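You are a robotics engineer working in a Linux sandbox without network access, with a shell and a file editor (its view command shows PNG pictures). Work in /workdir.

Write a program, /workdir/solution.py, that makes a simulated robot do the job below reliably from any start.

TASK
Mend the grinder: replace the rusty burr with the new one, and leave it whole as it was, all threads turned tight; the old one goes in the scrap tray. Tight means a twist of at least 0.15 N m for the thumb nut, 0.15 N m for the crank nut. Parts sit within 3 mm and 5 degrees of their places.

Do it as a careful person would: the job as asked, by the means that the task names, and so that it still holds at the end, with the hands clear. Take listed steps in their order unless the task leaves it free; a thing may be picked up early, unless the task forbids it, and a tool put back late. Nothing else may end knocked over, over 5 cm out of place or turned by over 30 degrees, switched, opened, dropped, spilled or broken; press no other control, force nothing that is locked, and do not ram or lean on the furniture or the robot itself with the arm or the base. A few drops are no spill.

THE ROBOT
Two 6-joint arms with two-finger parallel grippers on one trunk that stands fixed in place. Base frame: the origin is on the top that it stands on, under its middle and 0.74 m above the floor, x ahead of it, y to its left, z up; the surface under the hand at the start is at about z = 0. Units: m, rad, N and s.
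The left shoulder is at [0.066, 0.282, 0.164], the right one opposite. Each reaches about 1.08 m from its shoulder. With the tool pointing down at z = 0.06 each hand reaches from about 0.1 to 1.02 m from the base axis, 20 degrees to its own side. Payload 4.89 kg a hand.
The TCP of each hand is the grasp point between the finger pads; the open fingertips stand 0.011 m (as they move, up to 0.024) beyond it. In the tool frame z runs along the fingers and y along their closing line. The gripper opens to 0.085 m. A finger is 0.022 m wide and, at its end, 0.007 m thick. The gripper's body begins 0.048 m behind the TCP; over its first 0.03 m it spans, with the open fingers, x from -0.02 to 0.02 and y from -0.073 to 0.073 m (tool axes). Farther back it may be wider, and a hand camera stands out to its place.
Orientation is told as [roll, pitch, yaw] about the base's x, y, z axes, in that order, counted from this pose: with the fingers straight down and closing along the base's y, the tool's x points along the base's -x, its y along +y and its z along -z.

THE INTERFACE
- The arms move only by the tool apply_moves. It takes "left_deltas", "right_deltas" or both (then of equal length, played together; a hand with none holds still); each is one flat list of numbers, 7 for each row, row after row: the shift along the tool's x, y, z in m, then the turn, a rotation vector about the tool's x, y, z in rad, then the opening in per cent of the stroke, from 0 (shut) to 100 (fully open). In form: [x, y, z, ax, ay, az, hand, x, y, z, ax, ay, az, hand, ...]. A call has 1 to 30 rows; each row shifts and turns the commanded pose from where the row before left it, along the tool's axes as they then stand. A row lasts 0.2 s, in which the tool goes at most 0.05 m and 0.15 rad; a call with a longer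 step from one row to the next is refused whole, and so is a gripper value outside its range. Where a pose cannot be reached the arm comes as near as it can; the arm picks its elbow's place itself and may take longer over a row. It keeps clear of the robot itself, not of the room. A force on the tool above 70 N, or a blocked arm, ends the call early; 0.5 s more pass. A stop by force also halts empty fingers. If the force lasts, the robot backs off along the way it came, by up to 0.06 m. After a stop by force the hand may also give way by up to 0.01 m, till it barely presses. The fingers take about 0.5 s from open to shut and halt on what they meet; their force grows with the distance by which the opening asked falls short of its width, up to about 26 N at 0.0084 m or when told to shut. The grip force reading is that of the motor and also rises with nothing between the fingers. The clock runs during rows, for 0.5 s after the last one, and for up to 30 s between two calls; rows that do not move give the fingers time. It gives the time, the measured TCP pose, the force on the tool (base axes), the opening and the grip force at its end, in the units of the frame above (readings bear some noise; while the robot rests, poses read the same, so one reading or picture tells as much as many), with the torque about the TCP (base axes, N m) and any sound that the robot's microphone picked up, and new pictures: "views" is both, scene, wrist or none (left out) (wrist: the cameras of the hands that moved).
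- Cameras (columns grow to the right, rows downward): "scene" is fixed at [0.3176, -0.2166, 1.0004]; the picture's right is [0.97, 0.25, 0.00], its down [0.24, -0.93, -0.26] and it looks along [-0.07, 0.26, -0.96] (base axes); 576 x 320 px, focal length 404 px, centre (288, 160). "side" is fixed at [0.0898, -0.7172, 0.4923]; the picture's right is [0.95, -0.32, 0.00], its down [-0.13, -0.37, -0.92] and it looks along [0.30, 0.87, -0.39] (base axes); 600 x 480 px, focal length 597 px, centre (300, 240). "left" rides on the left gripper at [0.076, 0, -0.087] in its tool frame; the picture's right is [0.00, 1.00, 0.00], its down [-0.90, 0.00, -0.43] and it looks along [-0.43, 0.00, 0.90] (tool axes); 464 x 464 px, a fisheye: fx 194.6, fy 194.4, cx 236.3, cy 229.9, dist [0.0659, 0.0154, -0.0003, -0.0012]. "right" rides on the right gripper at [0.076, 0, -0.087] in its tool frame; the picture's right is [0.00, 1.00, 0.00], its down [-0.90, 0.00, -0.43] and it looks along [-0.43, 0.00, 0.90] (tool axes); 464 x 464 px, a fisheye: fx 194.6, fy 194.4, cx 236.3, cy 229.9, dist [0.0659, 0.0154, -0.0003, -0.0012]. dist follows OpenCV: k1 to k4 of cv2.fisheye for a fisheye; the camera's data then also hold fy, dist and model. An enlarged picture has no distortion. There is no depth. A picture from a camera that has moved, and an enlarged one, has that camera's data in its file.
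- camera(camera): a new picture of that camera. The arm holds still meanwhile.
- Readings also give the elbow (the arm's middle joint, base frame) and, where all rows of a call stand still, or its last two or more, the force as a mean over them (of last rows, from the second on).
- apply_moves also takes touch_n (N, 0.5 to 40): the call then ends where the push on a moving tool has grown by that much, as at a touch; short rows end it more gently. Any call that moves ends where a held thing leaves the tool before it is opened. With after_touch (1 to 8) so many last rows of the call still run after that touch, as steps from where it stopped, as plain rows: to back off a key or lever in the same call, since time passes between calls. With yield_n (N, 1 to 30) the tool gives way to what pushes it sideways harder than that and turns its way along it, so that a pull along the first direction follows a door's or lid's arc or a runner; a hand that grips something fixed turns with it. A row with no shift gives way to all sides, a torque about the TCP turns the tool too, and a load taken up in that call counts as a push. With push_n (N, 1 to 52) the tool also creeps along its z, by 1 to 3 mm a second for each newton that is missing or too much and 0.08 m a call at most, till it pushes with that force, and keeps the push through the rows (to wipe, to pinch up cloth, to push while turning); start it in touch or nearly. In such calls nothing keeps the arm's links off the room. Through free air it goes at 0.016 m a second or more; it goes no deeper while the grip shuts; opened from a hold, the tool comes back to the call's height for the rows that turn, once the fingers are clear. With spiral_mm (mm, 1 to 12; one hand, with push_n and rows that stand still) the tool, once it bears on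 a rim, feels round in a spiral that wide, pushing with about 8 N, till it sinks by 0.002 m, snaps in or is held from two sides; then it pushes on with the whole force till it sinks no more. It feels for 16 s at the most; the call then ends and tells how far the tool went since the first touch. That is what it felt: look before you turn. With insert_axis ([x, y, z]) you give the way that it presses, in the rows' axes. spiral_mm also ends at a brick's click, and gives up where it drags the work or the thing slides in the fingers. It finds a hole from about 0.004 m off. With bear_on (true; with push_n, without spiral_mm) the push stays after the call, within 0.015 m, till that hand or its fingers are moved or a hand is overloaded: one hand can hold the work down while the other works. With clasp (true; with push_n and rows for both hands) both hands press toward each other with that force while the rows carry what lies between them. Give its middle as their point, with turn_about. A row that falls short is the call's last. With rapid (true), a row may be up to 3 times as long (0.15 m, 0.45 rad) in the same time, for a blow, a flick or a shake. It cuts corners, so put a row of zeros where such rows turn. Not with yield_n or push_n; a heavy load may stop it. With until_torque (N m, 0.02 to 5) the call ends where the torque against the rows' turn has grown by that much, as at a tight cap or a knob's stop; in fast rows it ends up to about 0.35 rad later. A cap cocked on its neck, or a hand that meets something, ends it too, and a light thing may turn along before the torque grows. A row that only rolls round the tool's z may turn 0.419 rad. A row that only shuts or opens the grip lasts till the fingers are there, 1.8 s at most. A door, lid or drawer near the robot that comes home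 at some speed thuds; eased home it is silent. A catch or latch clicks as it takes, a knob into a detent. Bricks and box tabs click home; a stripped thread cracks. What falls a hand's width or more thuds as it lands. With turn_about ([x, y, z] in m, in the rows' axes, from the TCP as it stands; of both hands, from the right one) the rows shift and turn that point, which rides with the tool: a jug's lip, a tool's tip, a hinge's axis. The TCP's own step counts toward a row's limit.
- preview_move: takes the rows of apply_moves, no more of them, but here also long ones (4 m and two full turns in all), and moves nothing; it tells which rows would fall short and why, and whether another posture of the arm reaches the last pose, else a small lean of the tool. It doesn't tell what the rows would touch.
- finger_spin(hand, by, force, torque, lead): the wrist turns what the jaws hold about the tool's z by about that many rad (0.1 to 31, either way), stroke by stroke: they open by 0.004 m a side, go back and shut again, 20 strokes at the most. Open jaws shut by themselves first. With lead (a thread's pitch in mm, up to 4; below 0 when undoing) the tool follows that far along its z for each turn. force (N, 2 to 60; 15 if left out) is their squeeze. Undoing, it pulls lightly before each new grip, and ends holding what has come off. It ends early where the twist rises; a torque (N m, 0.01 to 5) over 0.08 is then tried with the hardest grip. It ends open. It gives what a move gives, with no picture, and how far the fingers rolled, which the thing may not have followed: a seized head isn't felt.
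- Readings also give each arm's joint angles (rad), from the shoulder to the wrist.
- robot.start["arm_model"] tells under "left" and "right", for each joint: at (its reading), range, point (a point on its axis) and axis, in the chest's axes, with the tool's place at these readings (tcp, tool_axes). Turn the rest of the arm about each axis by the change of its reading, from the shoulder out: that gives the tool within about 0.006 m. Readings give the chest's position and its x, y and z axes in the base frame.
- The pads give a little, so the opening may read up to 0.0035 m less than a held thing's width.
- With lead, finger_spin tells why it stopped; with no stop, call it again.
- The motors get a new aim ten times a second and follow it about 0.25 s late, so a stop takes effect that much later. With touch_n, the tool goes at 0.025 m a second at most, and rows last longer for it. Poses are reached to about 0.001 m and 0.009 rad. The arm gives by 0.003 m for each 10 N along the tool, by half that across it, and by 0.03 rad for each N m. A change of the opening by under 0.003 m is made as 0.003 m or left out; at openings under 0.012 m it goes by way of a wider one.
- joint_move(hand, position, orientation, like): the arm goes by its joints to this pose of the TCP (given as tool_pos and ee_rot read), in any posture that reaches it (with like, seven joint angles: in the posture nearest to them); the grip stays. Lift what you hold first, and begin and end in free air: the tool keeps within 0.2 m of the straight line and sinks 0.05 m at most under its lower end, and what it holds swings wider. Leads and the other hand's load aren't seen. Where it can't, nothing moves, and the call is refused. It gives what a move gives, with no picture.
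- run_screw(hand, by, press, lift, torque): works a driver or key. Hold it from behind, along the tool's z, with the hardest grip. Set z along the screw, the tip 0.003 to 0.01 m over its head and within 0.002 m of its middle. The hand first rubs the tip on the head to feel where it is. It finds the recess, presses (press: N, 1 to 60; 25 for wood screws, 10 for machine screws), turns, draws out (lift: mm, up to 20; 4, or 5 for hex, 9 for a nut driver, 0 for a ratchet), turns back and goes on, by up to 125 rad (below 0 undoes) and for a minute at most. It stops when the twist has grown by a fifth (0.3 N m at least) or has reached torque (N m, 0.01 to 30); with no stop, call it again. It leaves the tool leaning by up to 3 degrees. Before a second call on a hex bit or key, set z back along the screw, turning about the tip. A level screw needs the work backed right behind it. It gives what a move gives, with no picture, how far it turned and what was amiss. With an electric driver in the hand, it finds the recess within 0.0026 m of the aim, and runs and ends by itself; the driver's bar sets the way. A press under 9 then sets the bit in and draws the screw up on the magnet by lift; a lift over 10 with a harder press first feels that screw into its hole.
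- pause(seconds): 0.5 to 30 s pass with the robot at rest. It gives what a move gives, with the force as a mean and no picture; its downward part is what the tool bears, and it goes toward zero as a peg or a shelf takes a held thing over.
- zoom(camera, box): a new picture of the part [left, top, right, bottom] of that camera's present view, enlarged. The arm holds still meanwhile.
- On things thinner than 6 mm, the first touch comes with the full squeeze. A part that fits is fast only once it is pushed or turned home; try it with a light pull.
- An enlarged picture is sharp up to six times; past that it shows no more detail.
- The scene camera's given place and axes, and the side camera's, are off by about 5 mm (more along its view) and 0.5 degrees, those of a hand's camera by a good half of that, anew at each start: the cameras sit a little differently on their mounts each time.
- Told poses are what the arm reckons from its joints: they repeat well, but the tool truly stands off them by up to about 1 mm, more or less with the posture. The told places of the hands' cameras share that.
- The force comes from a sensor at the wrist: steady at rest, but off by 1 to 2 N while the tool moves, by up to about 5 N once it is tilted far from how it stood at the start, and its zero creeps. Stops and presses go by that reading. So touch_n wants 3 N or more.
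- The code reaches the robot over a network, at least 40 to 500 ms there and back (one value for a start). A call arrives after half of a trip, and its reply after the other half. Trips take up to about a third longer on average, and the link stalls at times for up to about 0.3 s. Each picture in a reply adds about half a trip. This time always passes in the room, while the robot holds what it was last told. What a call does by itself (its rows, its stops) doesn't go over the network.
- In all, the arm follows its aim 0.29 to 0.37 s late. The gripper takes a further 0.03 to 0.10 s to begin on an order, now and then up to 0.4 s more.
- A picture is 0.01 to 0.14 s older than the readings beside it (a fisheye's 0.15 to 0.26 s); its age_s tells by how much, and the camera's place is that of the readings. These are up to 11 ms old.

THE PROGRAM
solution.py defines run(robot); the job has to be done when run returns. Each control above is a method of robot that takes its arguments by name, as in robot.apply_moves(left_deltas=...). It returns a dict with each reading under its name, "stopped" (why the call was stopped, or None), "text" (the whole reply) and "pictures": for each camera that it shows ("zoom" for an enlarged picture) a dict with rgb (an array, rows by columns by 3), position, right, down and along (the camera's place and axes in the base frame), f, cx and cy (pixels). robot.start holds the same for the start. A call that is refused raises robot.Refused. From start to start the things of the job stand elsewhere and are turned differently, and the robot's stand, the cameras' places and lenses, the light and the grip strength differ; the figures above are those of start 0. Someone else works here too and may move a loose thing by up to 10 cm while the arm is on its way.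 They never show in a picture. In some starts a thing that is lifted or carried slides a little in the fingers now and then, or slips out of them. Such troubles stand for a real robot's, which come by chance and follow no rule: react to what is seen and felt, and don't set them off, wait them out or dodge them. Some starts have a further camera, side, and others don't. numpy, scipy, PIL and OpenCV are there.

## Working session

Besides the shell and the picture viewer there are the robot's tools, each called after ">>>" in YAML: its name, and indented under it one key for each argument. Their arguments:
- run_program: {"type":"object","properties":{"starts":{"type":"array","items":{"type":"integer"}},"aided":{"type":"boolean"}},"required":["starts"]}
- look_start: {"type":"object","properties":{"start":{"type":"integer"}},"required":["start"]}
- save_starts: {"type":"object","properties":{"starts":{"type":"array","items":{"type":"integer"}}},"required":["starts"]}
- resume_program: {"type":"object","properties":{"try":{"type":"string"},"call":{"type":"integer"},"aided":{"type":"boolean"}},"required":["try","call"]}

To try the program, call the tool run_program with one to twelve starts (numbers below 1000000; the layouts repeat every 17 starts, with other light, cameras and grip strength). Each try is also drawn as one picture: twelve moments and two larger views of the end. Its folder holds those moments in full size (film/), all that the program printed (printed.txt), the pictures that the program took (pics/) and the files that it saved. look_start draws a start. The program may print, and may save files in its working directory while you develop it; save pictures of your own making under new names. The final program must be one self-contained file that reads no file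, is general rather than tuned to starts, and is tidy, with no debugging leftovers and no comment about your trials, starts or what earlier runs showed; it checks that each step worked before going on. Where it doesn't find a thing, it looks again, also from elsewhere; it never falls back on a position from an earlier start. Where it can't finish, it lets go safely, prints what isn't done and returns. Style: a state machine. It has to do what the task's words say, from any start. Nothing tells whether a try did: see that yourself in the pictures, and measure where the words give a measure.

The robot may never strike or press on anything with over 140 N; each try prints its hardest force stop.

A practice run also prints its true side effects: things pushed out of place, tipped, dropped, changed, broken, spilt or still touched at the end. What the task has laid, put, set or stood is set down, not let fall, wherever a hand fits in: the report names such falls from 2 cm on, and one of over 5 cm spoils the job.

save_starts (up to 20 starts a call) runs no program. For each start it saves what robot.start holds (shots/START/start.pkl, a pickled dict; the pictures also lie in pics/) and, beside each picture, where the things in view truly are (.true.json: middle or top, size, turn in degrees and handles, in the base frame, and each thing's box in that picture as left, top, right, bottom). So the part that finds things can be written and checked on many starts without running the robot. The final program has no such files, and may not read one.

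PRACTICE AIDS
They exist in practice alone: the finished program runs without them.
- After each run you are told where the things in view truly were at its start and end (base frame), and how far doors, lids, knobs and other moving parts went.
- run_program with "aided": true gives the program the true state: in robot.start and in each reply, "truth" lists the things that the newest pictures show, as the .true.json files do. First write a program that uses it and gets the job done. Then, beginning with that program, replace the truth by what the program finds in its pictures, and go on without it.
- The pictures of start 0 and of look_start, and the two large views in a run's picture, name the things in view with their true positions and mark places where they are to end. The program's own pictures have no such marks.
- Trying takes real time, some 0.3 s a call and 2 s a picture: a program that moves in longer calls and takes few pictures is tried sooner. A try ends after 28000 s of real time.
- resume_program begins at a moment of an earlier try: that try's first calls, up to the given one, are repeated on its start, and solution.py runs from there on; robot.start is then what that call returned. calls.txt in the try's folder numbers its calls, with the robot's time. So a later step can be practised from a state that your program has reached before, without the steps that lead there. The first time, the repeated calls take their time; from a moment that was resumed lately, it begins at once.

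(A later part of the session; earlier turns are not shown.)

```bash
cd /workdir && cat src/30_parts.py src/40_shape.py
```

```text
# ---------------------------------------------------------------- the things of the job

BOX_TOP, STUD_RADIUS, STUD_TOP = 0.088, 0.082, 0.106
THUMB_NUT_TOP, BURR_TOP, HUB_TOP, SPINDLE_TOP, CRANK_NUT_TOP = 0.108, 0.122, 0.197, 0.209, 0.2115
NUT_HEIGHT, BURR_HEIGHT, HOPPER_HEIGHT, HUB_HEIGHT = 0.014, 0.030, 0.090, 0.012
KNOB_RADIUS, TRAY_FLOOR = 0.085, 0.004
PITCH, THREAD_TURNS = 0.001, 6.0


def beads(a, b, radius, count):
    """A row of spheres (x, y, z, radius) from a to b."""
    return np.column_stack([np.linspace(a, b, count), np.full(count, radius)])


@dataclass(frozen=True, eq=False)
class Thing:
    """What a thing looks like and the room it takes: spheres, and a block (middle, half sizes)."""
    name: str
    outline: Outline
    spheres: np.ndarray
    block: tuple = None
    width: float = 0.0


def nut(name, width):
    outline = ring(width / 2 - 0.0011, count=48) + ring(0.0033, count=24)
    return Thing(name, outline, vec(0, 0, -NUT_HEIGHT / 2, width / 2 + 0.001)[None], width=width)


def burr(name):
    outline = rectangle(0.013, 0.013, count=10, sign=1) + ring(0.0118, count=20)
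    return Thing(name, outline, vec(0, 0, -0.019, 0.019)[None], width=0.036)


NOTHING = np.zeros((0, 4))
DIAGONAL = Pose.upright([0, 0, 0], math.pi / 4)
LEAFLET_SLOPE = Pose(vec(0.082, 0, 0.125), rotation(vec(0, 0.468, 0)))

BOX = Thing('box', rectangle(0.147, 0.147, BOX_TOP, count=10).placed(DIAGONAL),
            vec((STUD_RADIUS, 0, 0.1, 0.007), (-STUD_RADIUS, 0, 0.1, 0.007)),
            (DIAGONAL.shifted(UP * BOX_TOP / 2), vec(0.078, 0.078, BOX_TOP / 2)))
SPINDLE = Thing('spindle', rectangle(0.008, 0.008, HUB_TOP - SPINDLE_TOP) + ring(0.0021, count=16),
                beads((0, 0, -0.003), (0, 0, -0.09), 0.006, 9))
HOPPER = Thing('hopper',
               ring(0.0435, 0.070, count=40)
               + line((0.014, 0.0048, 0.072), (0.046, 0.0048, 0.072), 5)
               + line((0.014, -0.0048, 0.072), (0.046, -0.0048, 0.072), 5)
               + line((-0.014, 0.0048, 0.072), (-0.046, 0.0048, 0.072), 5)
               + line((-0.014, -0.0048, 0.072), (-0.046, -0.0048, 0.072), 5),
               np.vstack([beads((-0.085, 0, 0.006), (0.085, 0, 0.006), 0.012, 9),
                          vec((0, 0, 0.025, 0.028), (0, 0, 0.08, 0.014)),
                          np.column_stack([ring(0.033, 0.058, count=10).points, np.full(10, 0.016)])]),
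               width=0.0233)
CRANK = Thing('crank',
              line((0.015, -0.007, -0.003), (0.072, -0.007, -0.003), 14)
              + line((0.072, 0.007, -0.003), (0.015, 0.007, -0.003), 14),
              np.vstack([vec(0, 0, -0.006, 0.013), beads((0.02, 0, -0.006), (0.07, 0, -0.006), 0.008, 5),
                         beads((KNOB_RADIUS, 0, 0.001), (KNOB_RADIUS, 0, 0.021), 0.012, 3)]),
              width=0.0139)
CRANK_NUT = nut('crank nut', 0.027)
THUMB_NUTS = nut('first thumb nut', 0.0247), nut('second thumb nut', 0.0247)
OLD_BURR, NEW_BURR = burr('rusty burr'), burr('new burr')
TRAY = Thing('scrap tray', rectangle(0.13, 0.11, 0.025), NOTHING,
             (Pose.upright([0, 0, 0.0125]), vec(0.065, 0.055, 0.0125)))
BOARD = Thing('spares board', rectangle(0.12, 0.12, 0.01), vec(0, 0, 0.02, 0.008)[None],
              (Pose.upright([0, 0, 0.005]), vec(0.06, 0.06, 0.005)))
LEAFLET = Thing('leaflet',
                line((0, 0.21, 0.002), (0, -0.21, 0.002), 14, -1)
                + line((0, -0.21, 0), (0.067, -0.21, 0.132), 5, -1)
                + line((0.067, 0.21, 0.132), (0, 0.21, 0), 5, -1),
                beads((0.15, -0.15, 0), (0.15, 0.15, 0), 0.07, 4), (LEAFLET_SLOPE, vec(0.018, 0.21, 0.15)))


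# ---------------------------------------------------------------- the room that things and arms take

ARM_BASES = {'left': vec(0.06, 0.42, 0.164), 'right': vec(0.06, -0.42, 0.164)}
UPPER_ARM, FOREARM, WRIST_OFFSET, WRIST_LINK, HAND_LENGTH = 0.425, 0.392, 0.133, 0.1, 0.242
STROKE, ROLL_LIMIT = 0.085, 3.0
FIXTURES = np.vstack([beads((0, 0, 0.02), (0, 0, 0.62), 0.055, 11)]
                     + [beads(at_height(base, 0.02), base, 0.072, 4) for base in ARM_BASES.values()])


def gap(spheres, others):
    """The least distance between two sets of spheres; either may be a run of sets."""
    a, b = spheres[..., :, None, :], others[..., None, :, :]
    return float((np.linalg.norm(a[..., :3] - b[..., :3], axis=-1) - a[..., 3] - b[..., 3]).min(initial=1.0))


def placed(spheres, pose):
    return np.column_stack([pose.apply(spheres[:, :3]), spheres[:, 3]])


def finger_spheres(width):
    tip, y = 0.024 - 0.013 * (width / STROKE) ** 2, width / 2
    one = vec((0.0055, y + 0.004, tip - 0.0055, 0.006), (-0.0055, y + 0.004, tip - 0.0055, 0.006),
              (0, y + 0.006, tip - 0.022, 0.011), (0, y + 0.016, tip - 0.044, 0.016),
              (0, y + 0.02, tip - 0.064, 0.02))
    return np.vstack([one, one * [1, -1, 1, 1]])


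HAND_SPHERES = vec((0, 0.025, -0.066, 0.024), (0, -0.025, -0.066, 0.024), (0, 0, -0.105, 0.04),
                   (0, 0, -0.145, 0.042), (0.082, 0, -0.098, 0.02), (0.055, 0, -0.125, 0.018),
                   (-0.042, 0, -0.085, 0.017), (-0.042, 0, -0.11, 0.017))


class Posture:
    """How an arm stands, elbow up, for each of a run of tool poses."""

    def __init__(self, side, poses):
        self.places, self.axes = np.array([pose.p for pose in poses]), np.array([pose.R for pose in poses])
        base, outward = ARM_BASES[side], 1 if side == 'left' else -1
        fingers = self.axes[:, :, 2]
        wrist = self.places - HAND_LENGTH * fingers
        x, y, _ = (wrist - base).T
        self.azimuth = np.arctan2(y, x) + outward * np.arcsin(np.minimum(WRIST_OFFSET / np.hypot(x, y), 1))
        ahead = np.column_stack([np.cos(self.azimuth), np.sin(self.azimuth), np.zeros(len(poses))])
        across = np.cross(UP, ahead)
        link = np.cross(fingers, across)
        square = np.linalg.norm(link, axis=1)
        link /= square[:, None]
        knuckle = wrist - WRIST_LINK * link
        out, up = ((knuckle - base) * ahead).sum(1), knuckle[:, 2] - base[2]
        elbow = np.arccos(np.clip((out ** 2 + up ** 2 - UPPER_ARM ** 2 - FOREARM ** 2)
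                                  / (2 * UPPER_ARM * FOREARM), -1, 1))
        lift = np.arctan2(out, up) - np.arctan2(FOREARM * np.sin(elbow), UPPER_ARM + FOREARM * np.cos(elbow))
        nod = lift + elbow + np.arctan2(link[:, 2], (link * ahead).sum(1))
        self.roll = np.unwrap(np.arctan2(-(link * self.axes[:, :, 1]).sum(1), -(link * self.axes[:, :, 0]).sum(1)))
        self.slack = float(np.min([ROLL_LIMIT - np.abs(self.roll), 2.8 - elbow, elbow - 0.3, lift + 1.5, 1.8 - lift,
                                   nod + 1.0, 4.6 - nod, 2.8 - np.abs(self.azimuth), square - 0.4,
                                   10 * (np.hypot(x, y) - WRIST_OFFSET - 0.03)]))
        inward = -outward * across
        joint = base + UPPER_ARM * (np.sin(lift)[:, None] * ahead + np.cos(lift)[:, None] * UP)
        self.upper = np.hstack([self.bar(base + 0.145 * inward, joint + 0.145 * inward, 0.058, 7),
                                self.bar(base + 0.08 * inward, base + 0.145 * inward, 0.066, 2)])
        self.fore = self.bar(joint, knuckle - WRIST_OFFSET * inward, 0.046, 8)
        self.wrist = np.hstack([self.bar(knuckle - 0.065 * inward, knuckle - 0.015 * link, 0.045, 2),
                                self.bar(wrist - 0.02 * fingers, wrist + 0.055 * fingers, 0.045, 3)])

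    @staticmethod
    def bar(a, b, radius, count):
        centres = np.linspace(a, b, count, axis=1)
        return np.concatenate([centres, np.full((*centres.shape[:2], 1), radius)], axis=-1)

    def carried(self, spheres):
        """Spheres given in the tool's axes, at each pose."""
        centres = self.places[:, None] + spheres[:, :3] @ self.axes.transpose(0, 2, 1)
        return np.concatenate([centres, np.broadcast_to(spheres[:, 3:], (*centres.shape[:2], 1))], axis=-1)


class Scene:
    """Where the things were last seen, and which of them ride on the grinder's box."""

    def __init__(self):
        self.poses = {}
        self.mounted = set()

    def move_box(self, pose):
        change = pose @ self.poses[BOX].inverse()
        for thing in self.mounted | {BOX}:
            self.poses[thing] = change @ self.poses[thing]

    def room(self, spheres, ignore=()):
        """The least distance from the spheres to a thing."""
        things = [thing for thing in self.poses if thing not in ignore]
        least = gap(spheres, np.vstack([NOTHING] + [placed(thing.spheres, self.poses[thing]) for thing in things]))
        for thing in things:
            if thing.block:
                middle, half = thing.block
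                beyond = np.abs((self.poses[thing] @ middle).inverse().apply(spheres[..., :3])) - half
                distance = np.linalg.norm(np.maximum(beyond, 0), axis=-1) + np.minimum(beyond.max(-1), 0)
                least = min(least, float((distance - spheres[..., 3]).min(initial=1.0)))
        return least
```

```bash
cd /workdir && cat src/50_arm.py src/55_sight.py
```

```text
# ---------------------------------------------------------------- an arm, its gripper and its camera

ROWS_PER_CALL = 30
ROUTE_MARGIN = 0.015
HOMES = {'left': tool_pose((0.42, 0.42, 0.40), 0), 'right': tool_pose((0.42, -0.38, 0.40), 0)}


class Link:
    """The robot, and its newest readings."""

    def __init__(self, robot):
        self.robot = robot
        self.readings = dict(robot.start)

    def call(self, control, **arguments):
        try:
            reply = getattr(self.robot, control)(**arguments)
        except self.robot.Refused as refusal:
            raise Trouble(f'{control} was refused: {refusal}')
        self.readings.update(reply)
        return reply


class Arm:
    def __init__(self, link, scene, side):
        self.link, self.scene, self.side = link, scene, side
        self.other = None
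        self.aim = self.pose
        self.station = HOMES[side]
        self.width = min(self.reading('opening'), STROKE)
        self.load, self.hold = None, None
        self.lens = View(link.readings['pictures'][side])
        self.mount = self.pose.inverse() @ self.lens.told
        self.correction = ORIGIN
        self.table_tone = None
        self.at_rest = True

    # readings

    def reading(self, name):
        return self.link.readings[f'{self.side}_{name}']

    @property
    def pose(self):
        return Pose(vec(*self.reading('tool_pos')),
                    Rotation.from_euler('xyz', self.reading('ee_rot')).as_matrix() @ TOOL_DOWN)

    def rest(self):
        if not self.at_rest:
            self.link.call('pause', seconds=0.5)
            self.at_rest = True

    def force(self):
        self.rest()
        return vec(*self.reading('wrist_force'))

    def twist(self):
        self.rest()
        return self.reading('torque')[2]

    def picture(self, point=None, size=0.0):
        """A new picture; with a point, an enlarged one that reaches about size to each side of it."""
        self.rest()
        if point is None:
            return View(self.link.call('camera', camera=self.side)['pictures'][self.side], self.correction)
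        local = (self.pose @ self.mount @ self.correction).inverse().apply(point)
        half = np.clip(self.lens.focal[0] * size / np.linalg.norm(local), 39, 150)
        pixel = self.lens.centre + self.lens.focal * image_plane(local, self.lens.dist)
        u, v = np.clip(pixel, half, len(self.lens.rgb) - half)
        box = [int(round(edge)) for edge in (u - half, v - half, u + half, v + half)]
        return View(self.link.call('zoom', camera=self.side, box=box)['pictures']['zoom'], self.correction)

    # planning

    def spheres(self, pose):
        posture = Posture(self.side, [pose])
        hand = posture.carried(np.vstack([HAND_SPHERES, finger_spheres(self.width)]))
        return np.hstack([hand, posture.wrist, posture.fore, posture.upper])[0]

    def room(self, poses, width=None, ignore=(), working=True):
        """The clearance along a run of tool poses; below zero where the arm cannot stand so.

        At working poses the fingers need only not touch, and the other arm counts as at its station.
        """
        posture = Posture(self.side, poses)
        if posture.slack < (0.05 if working else 0.0):
            return -1.0
        ignore = (*ignore, self.load)
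        fingers = posture.carried(finger_spheres(self.width if width is None else width))
        hand = posture.carried(HAND_SPHERES)
        if working:
            above_table = np.hstack([fingers, hand, posture.wrist]) @ vec(0, 0, 1, -1)
            if min(self.scene.room(fingers, ignore), above_table.min()) < -0.0005:
                return -1.0
        else:
            load = placed(self.load.spheres, self.hold) if self.load else NOTHING
            hand = np.hstack([hand, fingers, posture.carried(load)])
        outer = np.hstack([hand, posture.wrist])
        whole = np.hstack([outer, posture.fore, posture.upper])
        return min(self.scene.room(whole, ignore),
                   gap(whole, self.other.spheres(self.other.station if working else self.other.aim)) - 0.01,
                   gap(outer, FIXTURES), gap(outer, posture.upper), gap(hand, posture.fore[:, :6]),
                   1.0 if working else float((hand @ vec(0, 0, 1, -1)).min()))

    def route(self, goal):
        """The lowest free way to the goal: straight up, across, straight down."""
        def room(poses):
            return self.room(poses, working=False)

        start = self.aim
        least_up, least_down = (min(ROUTE_MARGIN, room([pose])) - 0.003 for pose in (start, goal))
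        for height in max(start.p[2], goal.p[2]) + np.arange(0, 0.36, 0.025):
            over_start, over_goal = (Pose(at_height(pose.p, height), pose.R) for pose in (start, goal))
            up, down = glide(start, over_start), glide(over_goal, goal)
            if room(up) < least_up or room(down) < least_down:
                break
            for bulge, whole_turns in itertools.product((0, 0.08, 0.16), (0, 1, -1)):
                across = glide(over_start, over_goal, whole_turns=whole_turns)
                if bulge:
                    middle = across[(len(across) - 1) // 2].shifted(vec(bulge, 0, 0))
                    across = glide(over_start, middle) + glide(middle, over_goal)
                if room([over_start] + across) >= ROUTE_MARGIN:
                    return up + [over_start] + across + [over_goal] + down
        raise Trouble(f'the {self.side} arm finds no free way')

    def neutral_yaw(self, point):
        """The yaw of an upright tool at that point with its last joint in the middle of its range."""
        return float(Posture(self.side, [tool_pose(point, 0)]).azimuth[0])

    def effort(self, goal):
        """Roughly how many rows it takes to get there."""
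        rolls = [Posture(self.side, [pose]).roll[0] for pose in (self.aim, goal)]
        return max(np.linalg.norm(goal.p - self.aim.p) / 0.04, abs(rolls[0] - rolls[1]) / 0.14)

    # moving

    def play(self, poses, widths=None, **stops):
        """Go through the poses, one a row; returns why the move was stopped, or None."""
        widths = widths or [self.width] * len(poses)
        for first in range(0, len(poses), ROWS_PER_CALL):
            rows = []
            for pose, self.width in zip(poses[first:first + ROWS_PER_CALL], widths[first:]):
                step, self.aim = self.aim.inverse() @ pose, pose
                rows += [round(float(v), 6) for v in (*step.p, *rotvec_of(step.R), 100 * self.width / STROKE)]
            self.at_rest = False
            stopped = self.link.call('apply_moves', **{f'{self.side}_deltas': rows}, **stops)['stopped']
            if stopped:
                self.aim = self.pose
                return stopped
        return None

    def follow(self, poses):
        """Go through free air."""
        stopped = self.play(poses)
        if stopped or np.linalg.norm(self.pose.p - self.aim.p) > 0.008:
            self.aim = self.pose
            raise Trouble(f'the {self.side} arm was stopped on its way: {stopped}')
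        self.check_load()

    def move(self, goal, step=0.03):
        self.follow(glide(self.aim, goal, step))

    def rise(self, height, step=0.03):
        self.move(self.aim.shifted(UP * height), step)

    def reach(self, goal, step=0.02):
        """Move there, and take out what the joints leave over."""
        self.move(goal, step)
        for _ in range(3):
            self.rest()
            error = goal.inverse() @ self.pose
            askew = np.linalg.norm(rotvec_of(error.R)) > 0.005
            if np.linalg.norm(error.p) < 0.0003 and not askew:
                break
            self.aim = Pose(self.pose.p, self.pose.R if askew else goal.R)
            self.move(goal)

    def feel(self, goal, step=0.001, force=4.0):
        """Creep toward the goal; true if something was touched on the way."""
        return self.play(glide(self.aim, goal, step), touch_n=force) is not None

    def travel(self, goal):
        if np.linalg.norm(self.other.aim.p - self.other.station.p) > 0.02:
            self.other.follow(self.other.route(self.other.station))
        self.follow(self.route(goal))

    def roll(self, angle, rise=0.0, rate=0.4, width=None, **stops):
        """Turn about the upright tool's axis, anticlockwise from above; a new width is set first."""
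        count = max(1, math.ceil(abs(angle) / rate))
        poses = [self.aim @ Pose.upright(-UP * rise * i / count, -angle * i / count)
                 for i in range(0 if width is not None else 1, count + 1)]
        self.width = self.width if width is None else width
        return self.play(poses, **stops)

    def open(self, width):
        self.load = None
        if abs(width - self.width) > 0.001:
            self.play([self.aim], [min(width, STROKE)])

    def grip(self, thing):
        self.play([self.aim], [0.0])
        self.check_width(thing)

    def check_width(self, thing):
        if not -0.005 < self.reading('opening') - thing.width < 0.003:
            raise Trouble(f'the {thing.name} is not in the {self.side} fingers')

    def check_load(self):
        if self.load:
            self.scene.poses[self.load] = self.pose @ self.hold
            self.check_width(self.load)

    def take(self, thing):
        """The gripped thing now goes with the hand."""
        self.load, self.hold = thing, self.pose.inverse() @ self.scene.poses[thing]
        self.scene.mounted.discard(thing)

    def carrying_to(self, pose):
        """The tool pose that brings the load to that pose."""
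        return pose @ self.hold.inverse()

    # looking

    def look_down(self, point, height, size=None):
        """A picture from straight above the point: enlarged if a size is given, else the whole view."""
        options = []
        for pitch, yaw in itertools.product((0.0, 0.45), tool_yaw(self.aim) + np.arange(12) * TURN / 12):
            axes = tool_axes(yaw, pitch)
            options.append(Pose(point + UP * height - axes @ self.mount.p, axes))
        options.sort(key=lambda pose: self.effort(pose) + 200 * (1 + pose.axis[2]))
        self.travel(choose(options, self.room_to_pass, 'place to look from'))
        return self.picture(point, size) if size else self.picture()

    def room_to_pass(self, pose):
        """The clearance at a pose that a route is to end at."""
        posture = Posture(self.side, [pose])
        load = placed(self.load.spheres, self.hold) if self.load else NOTHING
        ends = posture.carried(np.vstack([finger_spheres(self.width), load]))
        return min(self.room([pose]), self.scene.room(ends, [self.load]))


def choose(options, room, what, ample=0.025, least=0.004):
    """The first option with ample room, else the roomiest."""
    best, most = None, least
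    for option in options:
        clearance = room(option)
        if clearance >= ample:
            return option
        if clearance > most:
            best, most = option, clearance
    if best is None:
        raise Trouble(f'there is no {what}')
    return best


# ---------------------------------------------------------------- finding things

FLAT = (0.003, 0.003, 0.0005, 0.002, 0.002, 0.05)
LOOSE = (0.003, 0.003, 0.003, 0.1, 0.1, 0.1)
WORK_AREA = vec(0.38, 0, 0), 0.5


def turns(period, count):
    return np.arange(count) * period / count


def around(yaw, reach, count):
    return yaw + np.linspace(-reach, reach, count)


def fit(outline, view, guess, radius, yaws, freedom=FLAT, cell=0.0005, count=2):
    """Search near the guess and refine; returns the pose that matches best, and how well."""
    fits = [refine(outline, [view], pose, freedom) for _, pose in search(outline, view, guess, radius, yaws, cell, count)]
    return max(fits, key=lambda result: result[1])


def nearest_twin(pose, yaw, period):
    """The pose, turned by its symmetry to lie nearest to that yaw."""
    return pose @ Pose.upright([0, 0, 0], wrap(pose.yaw - yaw, period) - wrap(pose.yaw - yaw))


def solve_mounting(sightings, guess):
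    """A hand camera's mounting error, and a point's place, from views of that point at a known height."""
    def unpack(x):
        return Pose(x[:3] * 0.004, rotation(x[3:6] * 0.005)), guess + x[6:] * [0.01, 0.01, 0.0001]

    def misfit(x):
        correction, point = unpack(x)
        errors = [image_plane((camera @ correction).inverse().apply(point)) - image_plane(local)
                  for camera, local in sightings]
        return np.concatenate([np.ravel(errors) / 0.001, x])

    solution = least_squares(misfit, np.zeros(9))
    return (*unpack(solution.x), float(np.abs(solution.fun[:-9]).max()) * 0.001)
```

```bash
cd /workdir && sed -n 1,330p src/60_job.py
```

```text
# ---------------------------------------------------------------- the job

TWIST = 0.23
BURR_LEAN = 0.87
KNOB_LEAN = -1.13


def upright_grasps(x, z, yaws):
    return [tool_pose((x, 0, z), yaw) for yaw in yaws]


def burr_grasp(yaw):
    """The hand leans, camera on top, so that the spindle passes between the camera and the fingers."""
    return tool_pose((0, 0, -0.013), yaw, BURR_LEAN) @ Pose.upright([0, 0, -0.012])


GRIP_HEIGHTS = {CRANK_NUT: 0.011, THUMB_NUTS[0]: 0.0155, THUMB_NUTS[1]: 0.0155}
HOPPER_GRASPS = upright_grasps(0, 0.096, (0, math.pi))
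CRANK_GRASPS = upright_grasps(0.028, 0.010, (0,))
BURR_GRASPS = [burr_grasp(yaw) for yaw in turns(TURN, 24)]
REST_HEIGHTS = {CRANK_NUT: NUT_HEIGHT, THUMB_NUTS[0]: NUT_HEIGHT, THUMB_NUTS[1]: NUT_HEIGHT,
                CRANK: HUB_HEIGHT, HOPPER: 0.0}


class Job:
    def __init__(self, robot):
        self.link, self.scene = Link(robot), Scene()
        self.poses = self.scene.poses
        self.arms = self.left, self.right = [Arm(self.link, self.scene, side) for side in ('left', 'right')]
        self.left.other, self.right.other = self.right, self.left
        self.crank_yaw = 0.0
        self.worker = {}

    # ------------------------------------------------------------ looking

    def seat(self, thing):
        """Where a part belongs, as the box and the spindle now stand."""
        box = self.poses[BOX]
        if thing is HOPPER:
            return box.shifted(UP * BOX_TOP)
        if thing in THUMB_NUTS:
            return box @ Pose.upright(UP * BOX_TOP, math.pi * THUMB_NUTS.index(thing)) \
                @ Pose.upright((STUD_RADIUS, 0, THUMB_NUT_TOP - BOX_TOP))
        spindle = self.poses[SPINDLE]
        height = {CRANK_NUT: CRANK_NUT_TOP, CRANK: HUB_TOP}.get(thing, BURR_TOP)
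        return Pose.upright(at_height(spindle.p, height), spindle.yaw)

    def box_outline(self):
        """The edges of the box and of what is mounted on it, in the box's axes."""
        outline = BOX.outline
        if HOPPER in self.scene.mounted:
            outline += HOPPER.outline.placed(Pose.upright(UP * BOX_TOP))
        else:
            outline += ring(0.0215, BOX_TOP, 20)
        for thing, x in zip(THUMB_NUTS, (STUD_RADIUS, -STUD_RADIUS)):
            mounted = thing in self.scene.mounted
            outline += ring(0.012, THUMB_NUT_TOP, 16, x=x) if mounted else ring(0.003, STUD_TOP, 16, -1, x)
        return outline

    def scan(self, thing, arm, view, area=WORK_AREA):
        """The best match for one of the large things in a whole picture: (score, pose)."""
        if thing is LEAFLET:
            return search(LEAFLET.outline, view, *area, turns(TURN, 120), 0.006)[0]
        if thing is BOX:
            return search(self.box_outline(), view, *area, turns(math.pi, 36), 0.003)[0]
        view = view.coloured(RED if thing is TRAY else GREY, arm.table_tone)
        return search(thing.outline, view, *area, turns(math.pi, 36), 0.004)[0]

    def locate_box(self, arm):
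        box = self.poses[BOX]
        view = arm.look_down(box.p + UP * BOX_TOP, 0.29, 0.115)
        pose, match = fit(self.box_outline(), view, box.p, 0.02, around(box.yaw, 0.15, 11), cell=0.001)
        self.note('box', view, self.box_outline(), pose, match)
        if match < 0.3:
            raise Trouble('the grinder is not where it was')
        self.scene.move_box(pose)
        return view

    def locate_crank(self, arm, view):
        """The way that the mounted crank points."""
        hub = self.poses[CRANK].p
        _, pose = search(CRANK.outline, view.coloured(RED, arm.table_tone), hub, 0.001, turns(TURN, 180), 0.001)[0]
        pose, match = refine(CRANK.outline, [view], Pose.upright(hub, pose.yaw), (0, 0.0005, 0.001, 0, 0, 0.05))
        self.note('crank', view, CRANK.outline, pose, match)
        if match < 0.3:
            raise Trouble('the crank is not on the spindle')
        self.set_crank_yaw(pose.yaw)

    def set_crank_yaw(self, yaw):
        for thing in (SPINDLE, CRANK):
            self.poses[thing] = Pose.upright(self.poses[thing].p, yaw)

    def sight(self, arm, thing, radius=0.01, freedom=FLAT, view=None):
        """Measure a thing again from where the hand stands."""
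        guess = self.poses[thing]
        outline = FINE.get(thing, thing.outline)
        size = np.hypot(*outline.points[:, :2].T).max() * 0.7 + radius
        middle = guess.apply(outline.points.mean(0))
        view = view or arm.picture(middle, size)
        yaws = (guess.yaw,) if thing in GRIP_HEIGHTS else around(guess.yaw, 0.2, 11)
        pose, match = fit(outline, view, guess.p, radius, yaws, freedom, cell=0.0004)
        self.note(thing.name, view, outline, pose, match)
        if match < 0.35:
            raise Trouble(f'the {thing.name} is not where it was')
        self.poses[thing] = pose
        return pose

    def measure_load(self, arm):
        """See how the load sits in the fingers."""
        thing = arm.load
        outline = FINE.get(thing, thing.outline)
        size = np.hypot(*outline.points[:, :2].T).max() * 0.7 + 0.008
        view = arm.picture((arm.pose @ arm.hold).apply(outline.points.mean(0)), size)
        guess = arm.pose @ arm.hold
        starts = [guess] + [Pose(pose.p, guess.R) for _, pose in search(outline, view, guess.p, 0.006, (guess.yaw,), 0.0004)]
        pose, match = max((refine(outline, [view], start, LOOSE) for start in starts), key=lambda result: result[1])
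        self.note('held ' + thing.name, view, outline, pose, match, guess)
        if match < 0.35:
            raise Trouble(f'the {thing.name} is not seen in the fingers')
        if thing in GRIP_HEIGHTS:
            pose = Pose(pose.p, swing(guess.axis, pose.axis) @ guess.R)
        arm.hold = arm.pose.inverse() @ pose
        self.poses[thing] = pose

    def note(self, *arguments):
        pass

    # ------------------------------------------------------------ first look

    def survey(self):
        views = []
        for arm, y in ((self.right, -0.12), (self.left, 0.18)):
            arm.travel(tool_pose((0.38, y, 0.38), 0))
            views.insert(0, arm.picture())
            arm.table_tone = views[0].table_tone()
        self.scene.mounted = {SPINDLE, OLD_BURR, HOPPER, *THUMB_NUTS, CRANK, CRANK_NUT}
        found = {}
        for thing in (BOX, TRAY, BOARD, LEAFLET):
            score, found[thing] = max((self.scan(thing, arm, view) for arm, view in zip(self.arms, views)),
                                      key=lambda result: result[0])
            self.note(thing.name, views[thing is TRAY], thing.outline, found[thing], score)
            if score < 0.4:
                raise Trouble(f'the {thing.name} is not in sight')
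        self.poses.update(found)
        self.poses[SPINDLE] = self.poses[BOX].shifted(UP * SPINDLE_TOP)
        for thing in self.scene.mounted - {SPINDLE}:
            self.poses[thing] = self.seat(thing)
        self.locate_crank(self.left, self.locate_box(self.left))
        self.crank_yaw = self.poses[CRANK].yaw

    def calibrate(self):
        """Measure how each hand camera sits, by looking at the crank nut from all round."""
        for arm in self.arms[::-1]:
            sightings = []
            neutral = arm.neutral_yaw(self.poses[CRANK_NUT].p)
            for turn, offset in ((2.1, (0.05, 0.03, 0.05)), (2.1, (0, 0, 0.05)), (0, (0, 0, 0.05)), (0, (0, 0, 0.1)),
                                 (0, (0.076, 0, 0.06)), (-2.1, (0, 0, 0.05)), (-2.1, (0.05, -0.03, 0.05))):
                nut_top = self.poses[CRANK_NUT].p
                arm.travel(tool_pose(Pose.upright(nut_top, neutral + turn).apply(offset), neutral + turn))
                view = arm.picture(nut_top, 0.025)
                seen = self.sight(arm, CRANK_NUT, 0.015, (0.003, 0.003, 0.006, 0, 0, 0), view)
                sightings.append((view.told, view.pose.inverse().apply(seen.p)))
                self.poses[CRANK_NUT] = Pose.upright(nut_top)
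            arm.correction, nut_top, error = solve_mounting(sightings, nut_top)
            self.note('calibration', arm.correction.p, rotvec_of(arm.correction.R), nut_top, error)
            if error > 0.006:
                arm.correction = ORIGIN
                raise Trouble(f'the {arm.side} camera\'s views do not agree')
            self.poses[CRANK_NUT] = Pose.upright(nut_top)
        self.locate_crank(self.left, self.locate_box(self.left))
        self.find_new_burr(self.left)

    def find_new_burr(self, arm):
        board = self.poses[BOARD]
        view = arm.look_down(board.p, 0.28, 0.12)
        board, match = fit(BOARD.outline, view, board.p, 0.02, around(board.yaw, 0.1, 5), cell=0.002)
        self.note('board', view, BOARD.outline, board, match)
        self.poses[BOARD] = board
        score, pose = search(NEW_BURR.outline, view, at_height(board.p, 0.037), 0.11, turns(math.pi / 2, 6), 0.001)[0]
        self.note('new burr', view, NEW_BURR.outline, pose, score)
        self.poses[NEW_BURR] = pose

    def measure_burr(self, arm):
        """The burr may lean on the board's edge: two close views give its place and its lean."""
        guess = self.poses[NEW_BURR]
        views = [arm.look_down(guess.p, 0.17, 0.03)]
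        first, match = fit(NEW_BURR.outline, views[0], guess.p, 0.015, turns(math.pi / 2, 9),
                           (0.002, 0.002, 0.005, 0.3, 0.3, 0.1), cell=0.0007, count=3)
        self.note('new burr', views[0], NEW_BURR.outline, first, match)
        sideways = [arm.aim.shifted(0.07 * heading(tool_yaw(arm.aim) + turn))
                    for turn in (math.pi, 2.3, -2.3, 1.57, -1.57, 0.8, -0.8)]
        arm.travel(choose(sideways, arm.room_to_pass, 'second place to look from'))
        views.append(arm.picture(first.p, 0.03))
        square = rectangle(0.013, 0.013, count=10, sign=1)
        fits = []
        for depth in np.arange(-0.012, 0.0121, 0.004):
            start = first.shifted(unit(first.p - views[0].pose.p) * depth)
            fits.append(refine(square, views, start, (0.003, 0.003, 0.004, 0.3, 0.3, 0.1), (14, 12, 10, 8, 6, 4, 3, 2.5)))
        pose, match = max(fits, key=lambda result: result[1])
        self.note('new burr', views[1], NEW_BURR.outline, pose, match)
        if match < 0.5:
            raise Trouble('the new burr is not clearly seen')
        self.poses[NEW_BURR] = pose

    # ------------------------------------------------------------ picking up and setting down

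    def approach(self, arm, thing, grasp, height=0.04):
        """Hover over the thing, measure it again, and bring the open fingers round it."""
        arm.open(thing.width + 0.02)
        arm.travel((self.poses[thing] @ grasp).shifted(UP * height))
        pose = self.sight(arm, thing, freedom=LOOSE if thing is CRANK else FLAT)
        goal = Pose.upright(pose.p, pose.yaw) @ grasp if thing is not CRANK else pose @ grasp
        arm.reach(goal.shifted(UP * 0.016))
        if arm.feel(goal, step=0.004, force=6):
            arm.rise(0.02)
            raise Trouble(f'the fingers met something at the {thing.name}')
        arm.reach(goal)

    def lift(self, arm, thing, tight, height):
        """Lift the gripped thing: warily over the stretch where it may catch, then on to that height."""
        arm.take(thing)
        start = arm.aim
        if tight and arm.feel(start.shifted(UP * tight), step=0.004, force=9):
            raise Trouble(f'the {thing.name} does not come free')
        arm.move(start.shifted(UP * height), 0.015)

    def set_down(self, arm, pose, opening=0.012):
        """Lower the load till it stands at that pose, let go and come away."""
        thing = arm.load
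        arm.travel(arm.carrying_to(pose.shifted(UP * 0.03)))
        self.measure_load(arm)
        arm.reach(arm.carrying_to(pose.shifted(UP * 0.006)))
        arm.feel(arm.carrying_to(pose.shifted(-UP * 0.0015)))
        arm.check_load()
        self.note('set down', thing.name, self.poses[thing].p - pose.p, arm.force())
        if self.poses[thing].p[2] > pose.p[2] + 0.004:
            arm.rise(0.03)
            raise Trouble(f'the {thing.name} met something before it stood')
        arm.open(thing.width + opening)
        arm.rise(0.04)
        self.poses[thing] = pose

    def park(self, arm):
        """Set the load down on a free patch of the table."""
        thing, start = arm.load, self.poses[arm.load]
        yaws = start.yaw + (np.array([0, 1, -1, 2, -2, 3, -3]) * (0.5 if thing in (CRANK, HOPPER) else 0.9))
        spots = [vec(x, y, REST_HEIGHTS[thing]) for x in np.arange(0.1, 0.61, 0.025) for y in np.arange(-0.4, 0.41, 0.025)]
        side = 1 if arm is self.left else -1
        spots.sort(key=lambda spot: flat_distance(spot, start.p) - 0.2 * side * np.clip(spot[1] - start.p[1], -0.1, 0.1))

        def room(pose):
            spheres = placed(thing.spheres, pose)
            free = min(self.scene.room(spheres, [thing]) - 0.015, gap(spheres, FIXTURES) - 0.07,
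                       gap(spheres, placed(NEW_BURR.spheres, self.poses[NEW_BURR])) - 0.07)
            return free if free < 0.004 else min(free, arm.room([arm.carrying_to(pose)], thing.width + 0.03) - 0.01)

        self.set_down(arm, choose((Pose.upright(spot, yaw) for spot in spots for yaw in yaws), room,
                                  f'free place for the {thing.name}', ample=0.02))

    def assign(self, thing, grasps, room):
        """The arm and grasp that have the most room, the left arm first."""
        options = [(arm, grasp) for arm in self.arms for grasp in sorted(grasps, key=lambda grasp: arm.effort(self.poses[thing] @ grasp))]
        self.worker[thing] = choose(options, lambda option: room(*option), f'way to grip the {thing.name}')
        return self.worker[thing]

    def fetch(self, thing):
        """Pick a parked part up again."""
        arm, grasp = self.worker[thing]
        if thing in GRIP_HEIGHTS:
            options = sorted(upright_grasps(0, GRIP_HEIGHTS[thing], turns(TURN, 12)),
                             key=lambda grasp: arm.effort(self.poses[thing] @ grasp))
            grasp = choose(options, lambda grasp: arm.room([self.poses[thing] @ grasp], thing.width + 0.02, [thing]),
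                           f'way to grip the {thing.name}')
        self.approach(arm, thing, grasp)
        arm.grip(thing)
        self.lift(arm, thing, 0, 0.03)
        return arm

    def insert(self, arm, seat, entry, slack=0.0015):
        """Lower the load onto its seat from that height above it, feeling for the way if it catches."""
        thing = arm.load
        arm.travel(arm.carrying_to(seat.shifted(UP * (entry + 0.02))))
        self.measure_load(arm)
        arm.reach(arm.carrying_to(seat.shifted(UP * entry)))
        nudges = [ORIGIN] + [Pose.upright(heading(turn) * size) for size in (0.001, 0.002) for turn in turns(TURN, 6)]
        for nudge in nudges:
            target = seat @ nudge
            height = (arm.pose @ arm.hold).p[2] - seat.p[2]
            if nudge is not ORIGIN:
                arm.rise(0.003)
                arm.reach(arm.carrying_to(target.shifted(UP * (height + 0.003))))
            arm.feel(arm.carrying_to(target.shifted(-UP * 0.002)), step=0.002, force=5)
            arm.check_load()
            height = self.poses[thing].p[2] - seat.p[2]
            self.note('insert', thing.name, nudge.p, height, arm.force(), arm.reading('torque'))
            if height < slack:
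                return
        raise Trouble(f'the {thing.name} does not go onto its seat')

    def release(self, arm, rise, opening=0.012):
        thing = arm.load
        arm.open(thing.width + opening)
        arm.rise(rise, 0.015)
        self.scene.mounted.add(thing)

    # ------------------------------------------------------------ the crank as a handle on the spindle

    def crank_nut_grasp(self, turn=0.0):
        nut_pose = self.poses[CRANK_NUT]
        return tool_pose(UP * GRIP_HEIGHTS[CRANK_NUT], self.left.neutral_yaw(nut_pose.p) + turn - nut_pose.yaw)

    def swing_crank(self, yaw):
        """Turn the crank to point that way, by its nut and only the way that tightens it."""
        angle = (self.poses[CRANK].yaw - yaw) % TURN
        if abs(wrap(angle)) < 0.04:
            return
        count = math.ceil(angle / 5.4)
        self.approach(self.left, CRANK_NUT, self.crank_nut_grasp(angle / count / 2))
        for stroke in range(count):
            if stroke:
                self.left.roll(angle / count)
            self.left.grip(CRANK_NUT)
            self.left.roll(-angle / count, rate=0.25)
            self.left.open(CRANK_NUT.width + 0.01)
        self.left.rise(0.045)
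        self.set_crank_yaw(yaw)

    def knob_pose(self, yaw):
```

```bash
cd /workdir && sed -n 330,600p src/60_job.py
```

```text
    def knob_pose(self, yaw):
        return tool_pose(at_height(self.poses[SPINDLE].p + heading(yaw) * 0.088, 0.216), yaw + math.pi, KNOB_LEAN)

    def knob_room(self, yaw):
        pose = self.knob_pose(yaw)
        self.left.station = self.poses[CRANK_NUT] @ self.crank_nut_grasp()
        room = self.right.room([pose, pose @ Pose.upright([0, 0, -0.06])], 0.045, [CRANK])
        self.left.station = HOMES['left']
        return room

    def hold_knob(self):
        """The right fingers go round the knob, so that the spindle cannot turn."""
        pose = self.knob_pose(self.poses[CRANK].yaw)
        self.right.open(0.05)
        self.left.station = self.left.aim
        try:
            self.right.travel(pose @ Pose.upright([0, 0, -0.06]))
        finally:
            self.left.station = HOMES['left']
        self.right.move(pose @ Pose.upright([0, 0, -0.03]))
        if self.right.feel(pose, step=0.005, force=8):
            raise Trouble('the right fingers met something at the knob')
        self.right.open(0.027)
        self.right.station = pose

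    def free_knob(self):
        self.right.open(0.05)
        self.right.move(self.right.aim @ Pose.upright([0, 0, -0.06]), 0.015)
        self.right.station = HOMES['right']

    # ------------------------------------------------------------ threads

    def unscrew(self, arm, nut_, span):
        """From the clockwise end of the span: turn the nut off by strokes, and end holding it free."""
        height, turned, due = arm.aim.p[2], 0.0, THREAD_TURNS + 0.3
        while turned < 12:
            risen = [PITCH * min(count, THREAD_TURNS) for count in (turned, turned + span / TURN)]
            arm.roll(span, risen[1] - risen[0], width=0.0)
            arm.check_width(nut_)
            turned += span / TURN
            if turned >= due:
                before = arm.force()[2]
                arm.rise(0.003, 0.001)
                pull = before - arm.force()[2]
                self.note('pull', nut_.name, turned, pull)
                if pull < 2.0:
                    self.poses[nut_] = Pose.upright(arm.pose.p - UP * GRIP_HEIGHTS[nut_], self.poses[nut_].yaw)
                    return
                arm.rise(-0.003)
                due = turned + 0.7
            arm.roll(-span, height + risen[1] - arm.pose.p[2], width=nut_.width + 0.008)
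        raise Trouble(f'the {nut_.name} does not come off')

    def screw_on(self, arm, nut_, span, seated):
        """From the anticlockwise end of the span: turn the nut down by strokes till it is tight."""
        turned = 0.0
        while turned < 10:
            left = THREAD_TURNS - turned
            share = min(span, max(left - 0.4, 0) * TURN) if left > 0.45 else min(span, 1.3)
            slow = left <= 0.45
            sunk = [PITCH * min(count, THREAD_TURNS) for count in (turned, turned + share / TURN)]
            start = arm.aim
            arm.grip(nut_)
            before = arm.twist()
            stopped = arm.roll(-share, sunk[0] - sunk[1], rate=0.06 if slow else 0.4, until_torque=TWIST)
            twist = arm.twist() - before
            done = -wrap(tool_yaw(arm.aim) - tool_yaw(start)) if stopped else share
            turned += done / TURN
            self.note('stroke', nut_.name, round(turned, 2), twist, arm.force(), arm.pose.p[2] - seated, stopped)
            if stopped:
                return
            arm.roll(done, seated + PITCH * max(THREAD_TURNS - turned, 0) - arm.pose.p[2], width=nut_.width + 0.008)
        raise Trouble(f'the {nut_.name} does not grow tight')

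    def thumb_grasp(self, turn):
        return tool_pose(UP * GRIP_HEIGHTS[THUMB_NUTS[0]], math.pi + turn)

    # ------------------------------------------------------------ taking apart

    def take_off_crank_nut(self):
        self.swing_crank(choose(-0.96 + np.array([0, -1, 1, -2, 2, -3, 3, -4, 4, -5, -6, -7]) * 0.17, self.knob_room,
                                'way to hold the knob'))
        self.worker[CRANK_NUT] = self.left, None
        self.locate_crank(self.left, self.locate_box(self.left))
        self.hold_knob()
        self.approach(self.left, CRANK_NUT, self.crank_nut_grasp(-2.8))
        self.unscrew(self.left, CRANK_NUT, 5.6)
        self.lift(self.left, CRANK_NUT, 0.008, 0.035)
        self.free_knob()
        self.park(self.left)

    def take_off_crank(self):
        arm, grasp = self.assign(CRANK, CRANK_GRASPS, lambda arm, grasp: arm.room([self.poses[CRANK] @ grasp], ignore=self.scene.mounted))
        self.approach(arm, CRANK, grasp)
        arm.grip(CRANK)
        self.lift(arm, CRANK, 0.024, 0.045)
        self.park(arm)

    def take_off_thumb_nut(self, nut_):
        self.poses[nut_] = self.seat(nut_)
        arm, _ = self.assign(nut_, [self.thumb_grasp(0)], lambda arm, _: arm.room(
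            [self.poses[nut_] @ self.thumb_grasp(turn) for turn in (-0.62, 0, 0.62)], 0.033, self.scene.mounted))
        self.locate_box(arm)
        self.approach(arm, nut_, self.thumb_grasp(0), 0.09)
        arm.open(nut_.width + 0.008)
        arm.roll(-0.62)
        self.unscrew(arm, nut_, 1.24)
        self.lift(arm, nut_, 0.008, 0.02)
        arm.roll(-0.62)
        arm.move(arm.aim.shifted(self.seat(nut_).R[:, 0] * 0.04))
        self.park(arm)

    def take_off_hopper(self):
        self.poses[HOPPER] = self.seat(HOPPER)
        arm, grasp = self.assign(HOPPER, HOPPER_GRASPS, lambda arm, grasp: arm.room(
            [(self.poses[HOPPER] @ grasp).shifted(UP * z) for z in (0, 0.14)], ignore=self.scene.mounted))
        self.locate_box(arm)
        self.approach(arm, HOPPER, grasp, 0.06)
        arm.grip(HOPPER)
        self.lift(arm, HOPPER, 0.06, 0.145)
        self.park(arm)

    def burr_room(self, arm, grasp, pose):
        """The clearance for a hand that slides a burr along the spindle."""
        return arm.room([(pose @ grasp).shifted(UP * z) for z in (0, 0.06, 0.135)], 0.05, [SPINDLE, OLD_BURR, NEW_BURR])

    def scrap_old_burr(self):
        self.poses[OLD_BURR] = self.seat(OLD_BURR)
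        self.arms.reverse()
        arm, grasp = self.assign(OLD_BURR, BURR_GRASPS, lambda arm, grasp: self.burr_room(arm, grasp, self.poses[OLD_BURR]))
        self.arms.reverse()
        self.locate_box(arm)
        self.locate_spindle(arm)
        goal = self.seat(OLD_BURR) @ grasp
        self.slide_in(arm, goal, 0.056)
        arm.grip(OLD_BURR)
        self.poses[OLD_BURR] = self.seat(OLD_BURR)
        self.lift(arm, OLD_BURR, 0.12, 0.14)
        tray = self.poses[TRAY]
        options = [Pose.upright(at_height(tray.p, TRAY_FLOOR + BURR_HEIGHT), yaw) for yaw in turns(TURN, 16)]
        options.sort(key=lambda pose: arm.effort(arm.carrying_to(pose)))
        self.set_down(arm, choose(options, lambda pose: arm.room([arm.carrying_to(pose)], 0.05, [TRAY]), 'way to the tray'))

    def slide_in(self, arm, goal, width):
        """Bring the leaning hand down beside the spindle, then forward round it."""
        arm.open(width)
        back = -0.05 * goal.axis
        arm.travel(goal.shifted(back))
        arm.reach(goal.shifted(0.5 * back))
        if arm.feel(goal, step=0.004, force=6):
            arm.move(goal.shifted(back))
            raise Trouble('the fingers met something at the burr')
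        arm.reach(goal)

    def locate_spindle(self, arm):
        spindle = self.poses[SPINDLE]
        view = arm.look_down(spindle.p, 0.15, 0.02)
        pose, match = fit(SPINDLE.outline, view, spindle.p, 0.008, around(spindle.yaw, math.pi / 4, 19), cell=0.0003)
        self.note('spindle', view, SPINDLE.outline, pose, match)
        if match < 0.35:
            raise Trouble('the spindle is not where it was')
        self.poses[SPINDLE] = Pose.upright(at_height(pose.p, SPINDLE_TOP), pose.yaw)

    # ------------------------------------------------------------ putting together

    def fit_new_burr(self):
        self.locate_box(self.left)
        self.locate_spindle(self.left)
        self.find_new_burr(self.left)
        self.measure_burr(self.left)
        seats = [self.seat(NEW_BURR) @ Pose.upright([0, 0, 0], yaw) for yaw in turns(TURN, 4)]

        def room(arm, grasp):
            goal = self.poses[NEW_BURR] @ grasp
            picking = arm.room([goal, goal.shifted(-0.05 * goal.axis), goal.shifted(UP * 0.04)], 0.05, [NEW_BURR])
            return picking if picking < 0 else min(picking, max(self.burr_room(arm, grasp, seat) for seat in seats))

        arm, grasp = self.assign(NEW_BURR, BURR_GRASPS, room)
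        self.slide_in(arm, self.poses[NEW_BURR] @ grasp, 0.05)
        arm.grip(NEW_BURR)
        self.lift(arm, NEW_BURR, 0, 0.05)
        seat = max(seats, key=lambda seat: self.burr_room(arm, grasp, seat))
        self.insert(arm, seat, SPINDLE_TOP - BURR_TOP + BURR_HEIGHT + 0.004)
        arm.open(0.052)
        arm.move(arm.aim.shifted(-0.05 * arm.aim.axis), 0.015)
        self.scene.mounted.add(NEW_BURR)

    def fit_hopper(self):
        arm, _ = self.worker[HOPPER]
        self.locate_box(arm)
        self.locate_spindle(arm)
        self.fetch(HOPPER)
        self.insert(arm, self.seat(HOPPER), SPINDLE_TOP - BOX_TOP + 0.004)
        self.release(arm, 0.06)

    def fit_thumb_nut(self, nut_):
        arm = self.fetch(nut_)
        self.locate_box(arm)
        seat = self.seat(nut_)
        stud = Pose.upright(at_height(seat.p, STUD_TOP))
        view = arm.look_down(stud.p, 0.15, 0.02)
        stud, match = fit(STUD, view, stud.p, 0.005, (0,), cell=0.0003)
        self.note('stud', view, STUD, stud, match, seat)
        seat = Pose(at_height(stud.p, THUMB_NUT_TOP), seat.R)
        self.start_nut(arm, nut_, seat, seat.yaw + math.pi)
        arm.open(nut_.width + 0.008)
        arm.roll(0.62)
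        self.screw_on(arm, nut_, 1.24, THUMB_NUT_TOP + GRIP_HEIGHTS[nut_])
        arm.open(nut_.width + 0.01)
        arm.rise(0.1, 0.015)
        self.poses[nut_] = seat
        self.scene.mounted.add(nut_)

    def start_nut(self, arm, nut_, seat, yaw):
        """Put the held nut onto the start of its thread, with the hand at that yaw."""
        held = arm.aim @ arm.hold
        start = Pose.upright(seat.p + UP * PITCH * THREAD_TURNS, held.yaw + yaw - tool_yaw(arm.aim))
        self.insert(arm, start, 0.011)

    def fit_crank(self):
        arm, _ = self.worker[CRANK]
        self.locate_box(arm)
        self.locate_spindle(arm)
        self.fetch(CRANK)
        self.insert(arm, self.seat(CRANK), SPINDLE_TOP - HUB_TOP + HUB_HEIGHT + 0.004)
        self.release(arm, 0.05)

    def fit_crank_nut(self):
        self.locate_crank(self.left, self.locate_box(self.left))
        self.hold_knob()
        arm = self.fetch(CRANK_NUT)
        view = arm.look_down(self.poses[SPINDLE].p, 0.15, 0.02)
        tip, match = fit(STUD, view, self.poses[SPINDLE].p, 0.005, (0,), cell=0.0003)
        self.note('tip', view, STUD, tip, match, self.poses[SPINDLE])
        seat = Pose.upright(at_height(tip.p, CRANK_NUT_TOP))
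        self.start_nut(arm, CRANK_NUT, seat, arm.neutral_yaw(seat.p) + 2.8)
        arm.load = None
        self.screw_on(arm, CRANK_NUT, 5.6, CRANK_NUT_TOP + GRIP_HEIGHTS[CRANK_NUT])
        arm.open(CRANK_NUT.width + 0.01)
        arm.rise(0.05)
        self.poses[CRANK_NUT] = seat
        self.scene.mounted.add(CRANK_NUT)
        self.free_knob()

    def finish(self):
        self.swing_crank(self.crank_yaw)
        self.locate_crank(self.left, self.locate_box(self.left))
        for arm in self.arms:
            arm.travel(arm.station)


STUD = ring(0.003, -0.0008, 24, -1) + ring(0.0021, 0, 16)
FINE = {CRANK: CRANK.outline + ring(0.012, count=32) + rectangle(0.0086, 0.0086, count=5, sign=1),
        HOPPER: HOPPER.outline + ring(0.0116, 0.090, 24)}

STEPS = [('survey',), ('calibrate',), ('take_off_crank_nut',), ('take_off_crank',),
         ('take_off_thumb_nut', THUMB_NUTS[0]), ('take_off_thumb_nut', THUMB_NUTS[1]), ('take_off_hopper',),
         ('scrap_old_burr',), ('fit_new_burr',), ('fit_hopper',), ('fit_thumb_nut', THUMB_NUTS[0]),
         ('fit_thumb_nut', THUMB_NUTS[1]), ('fit_crank',), ('fit_crank_nut',), ('finish',)]
```

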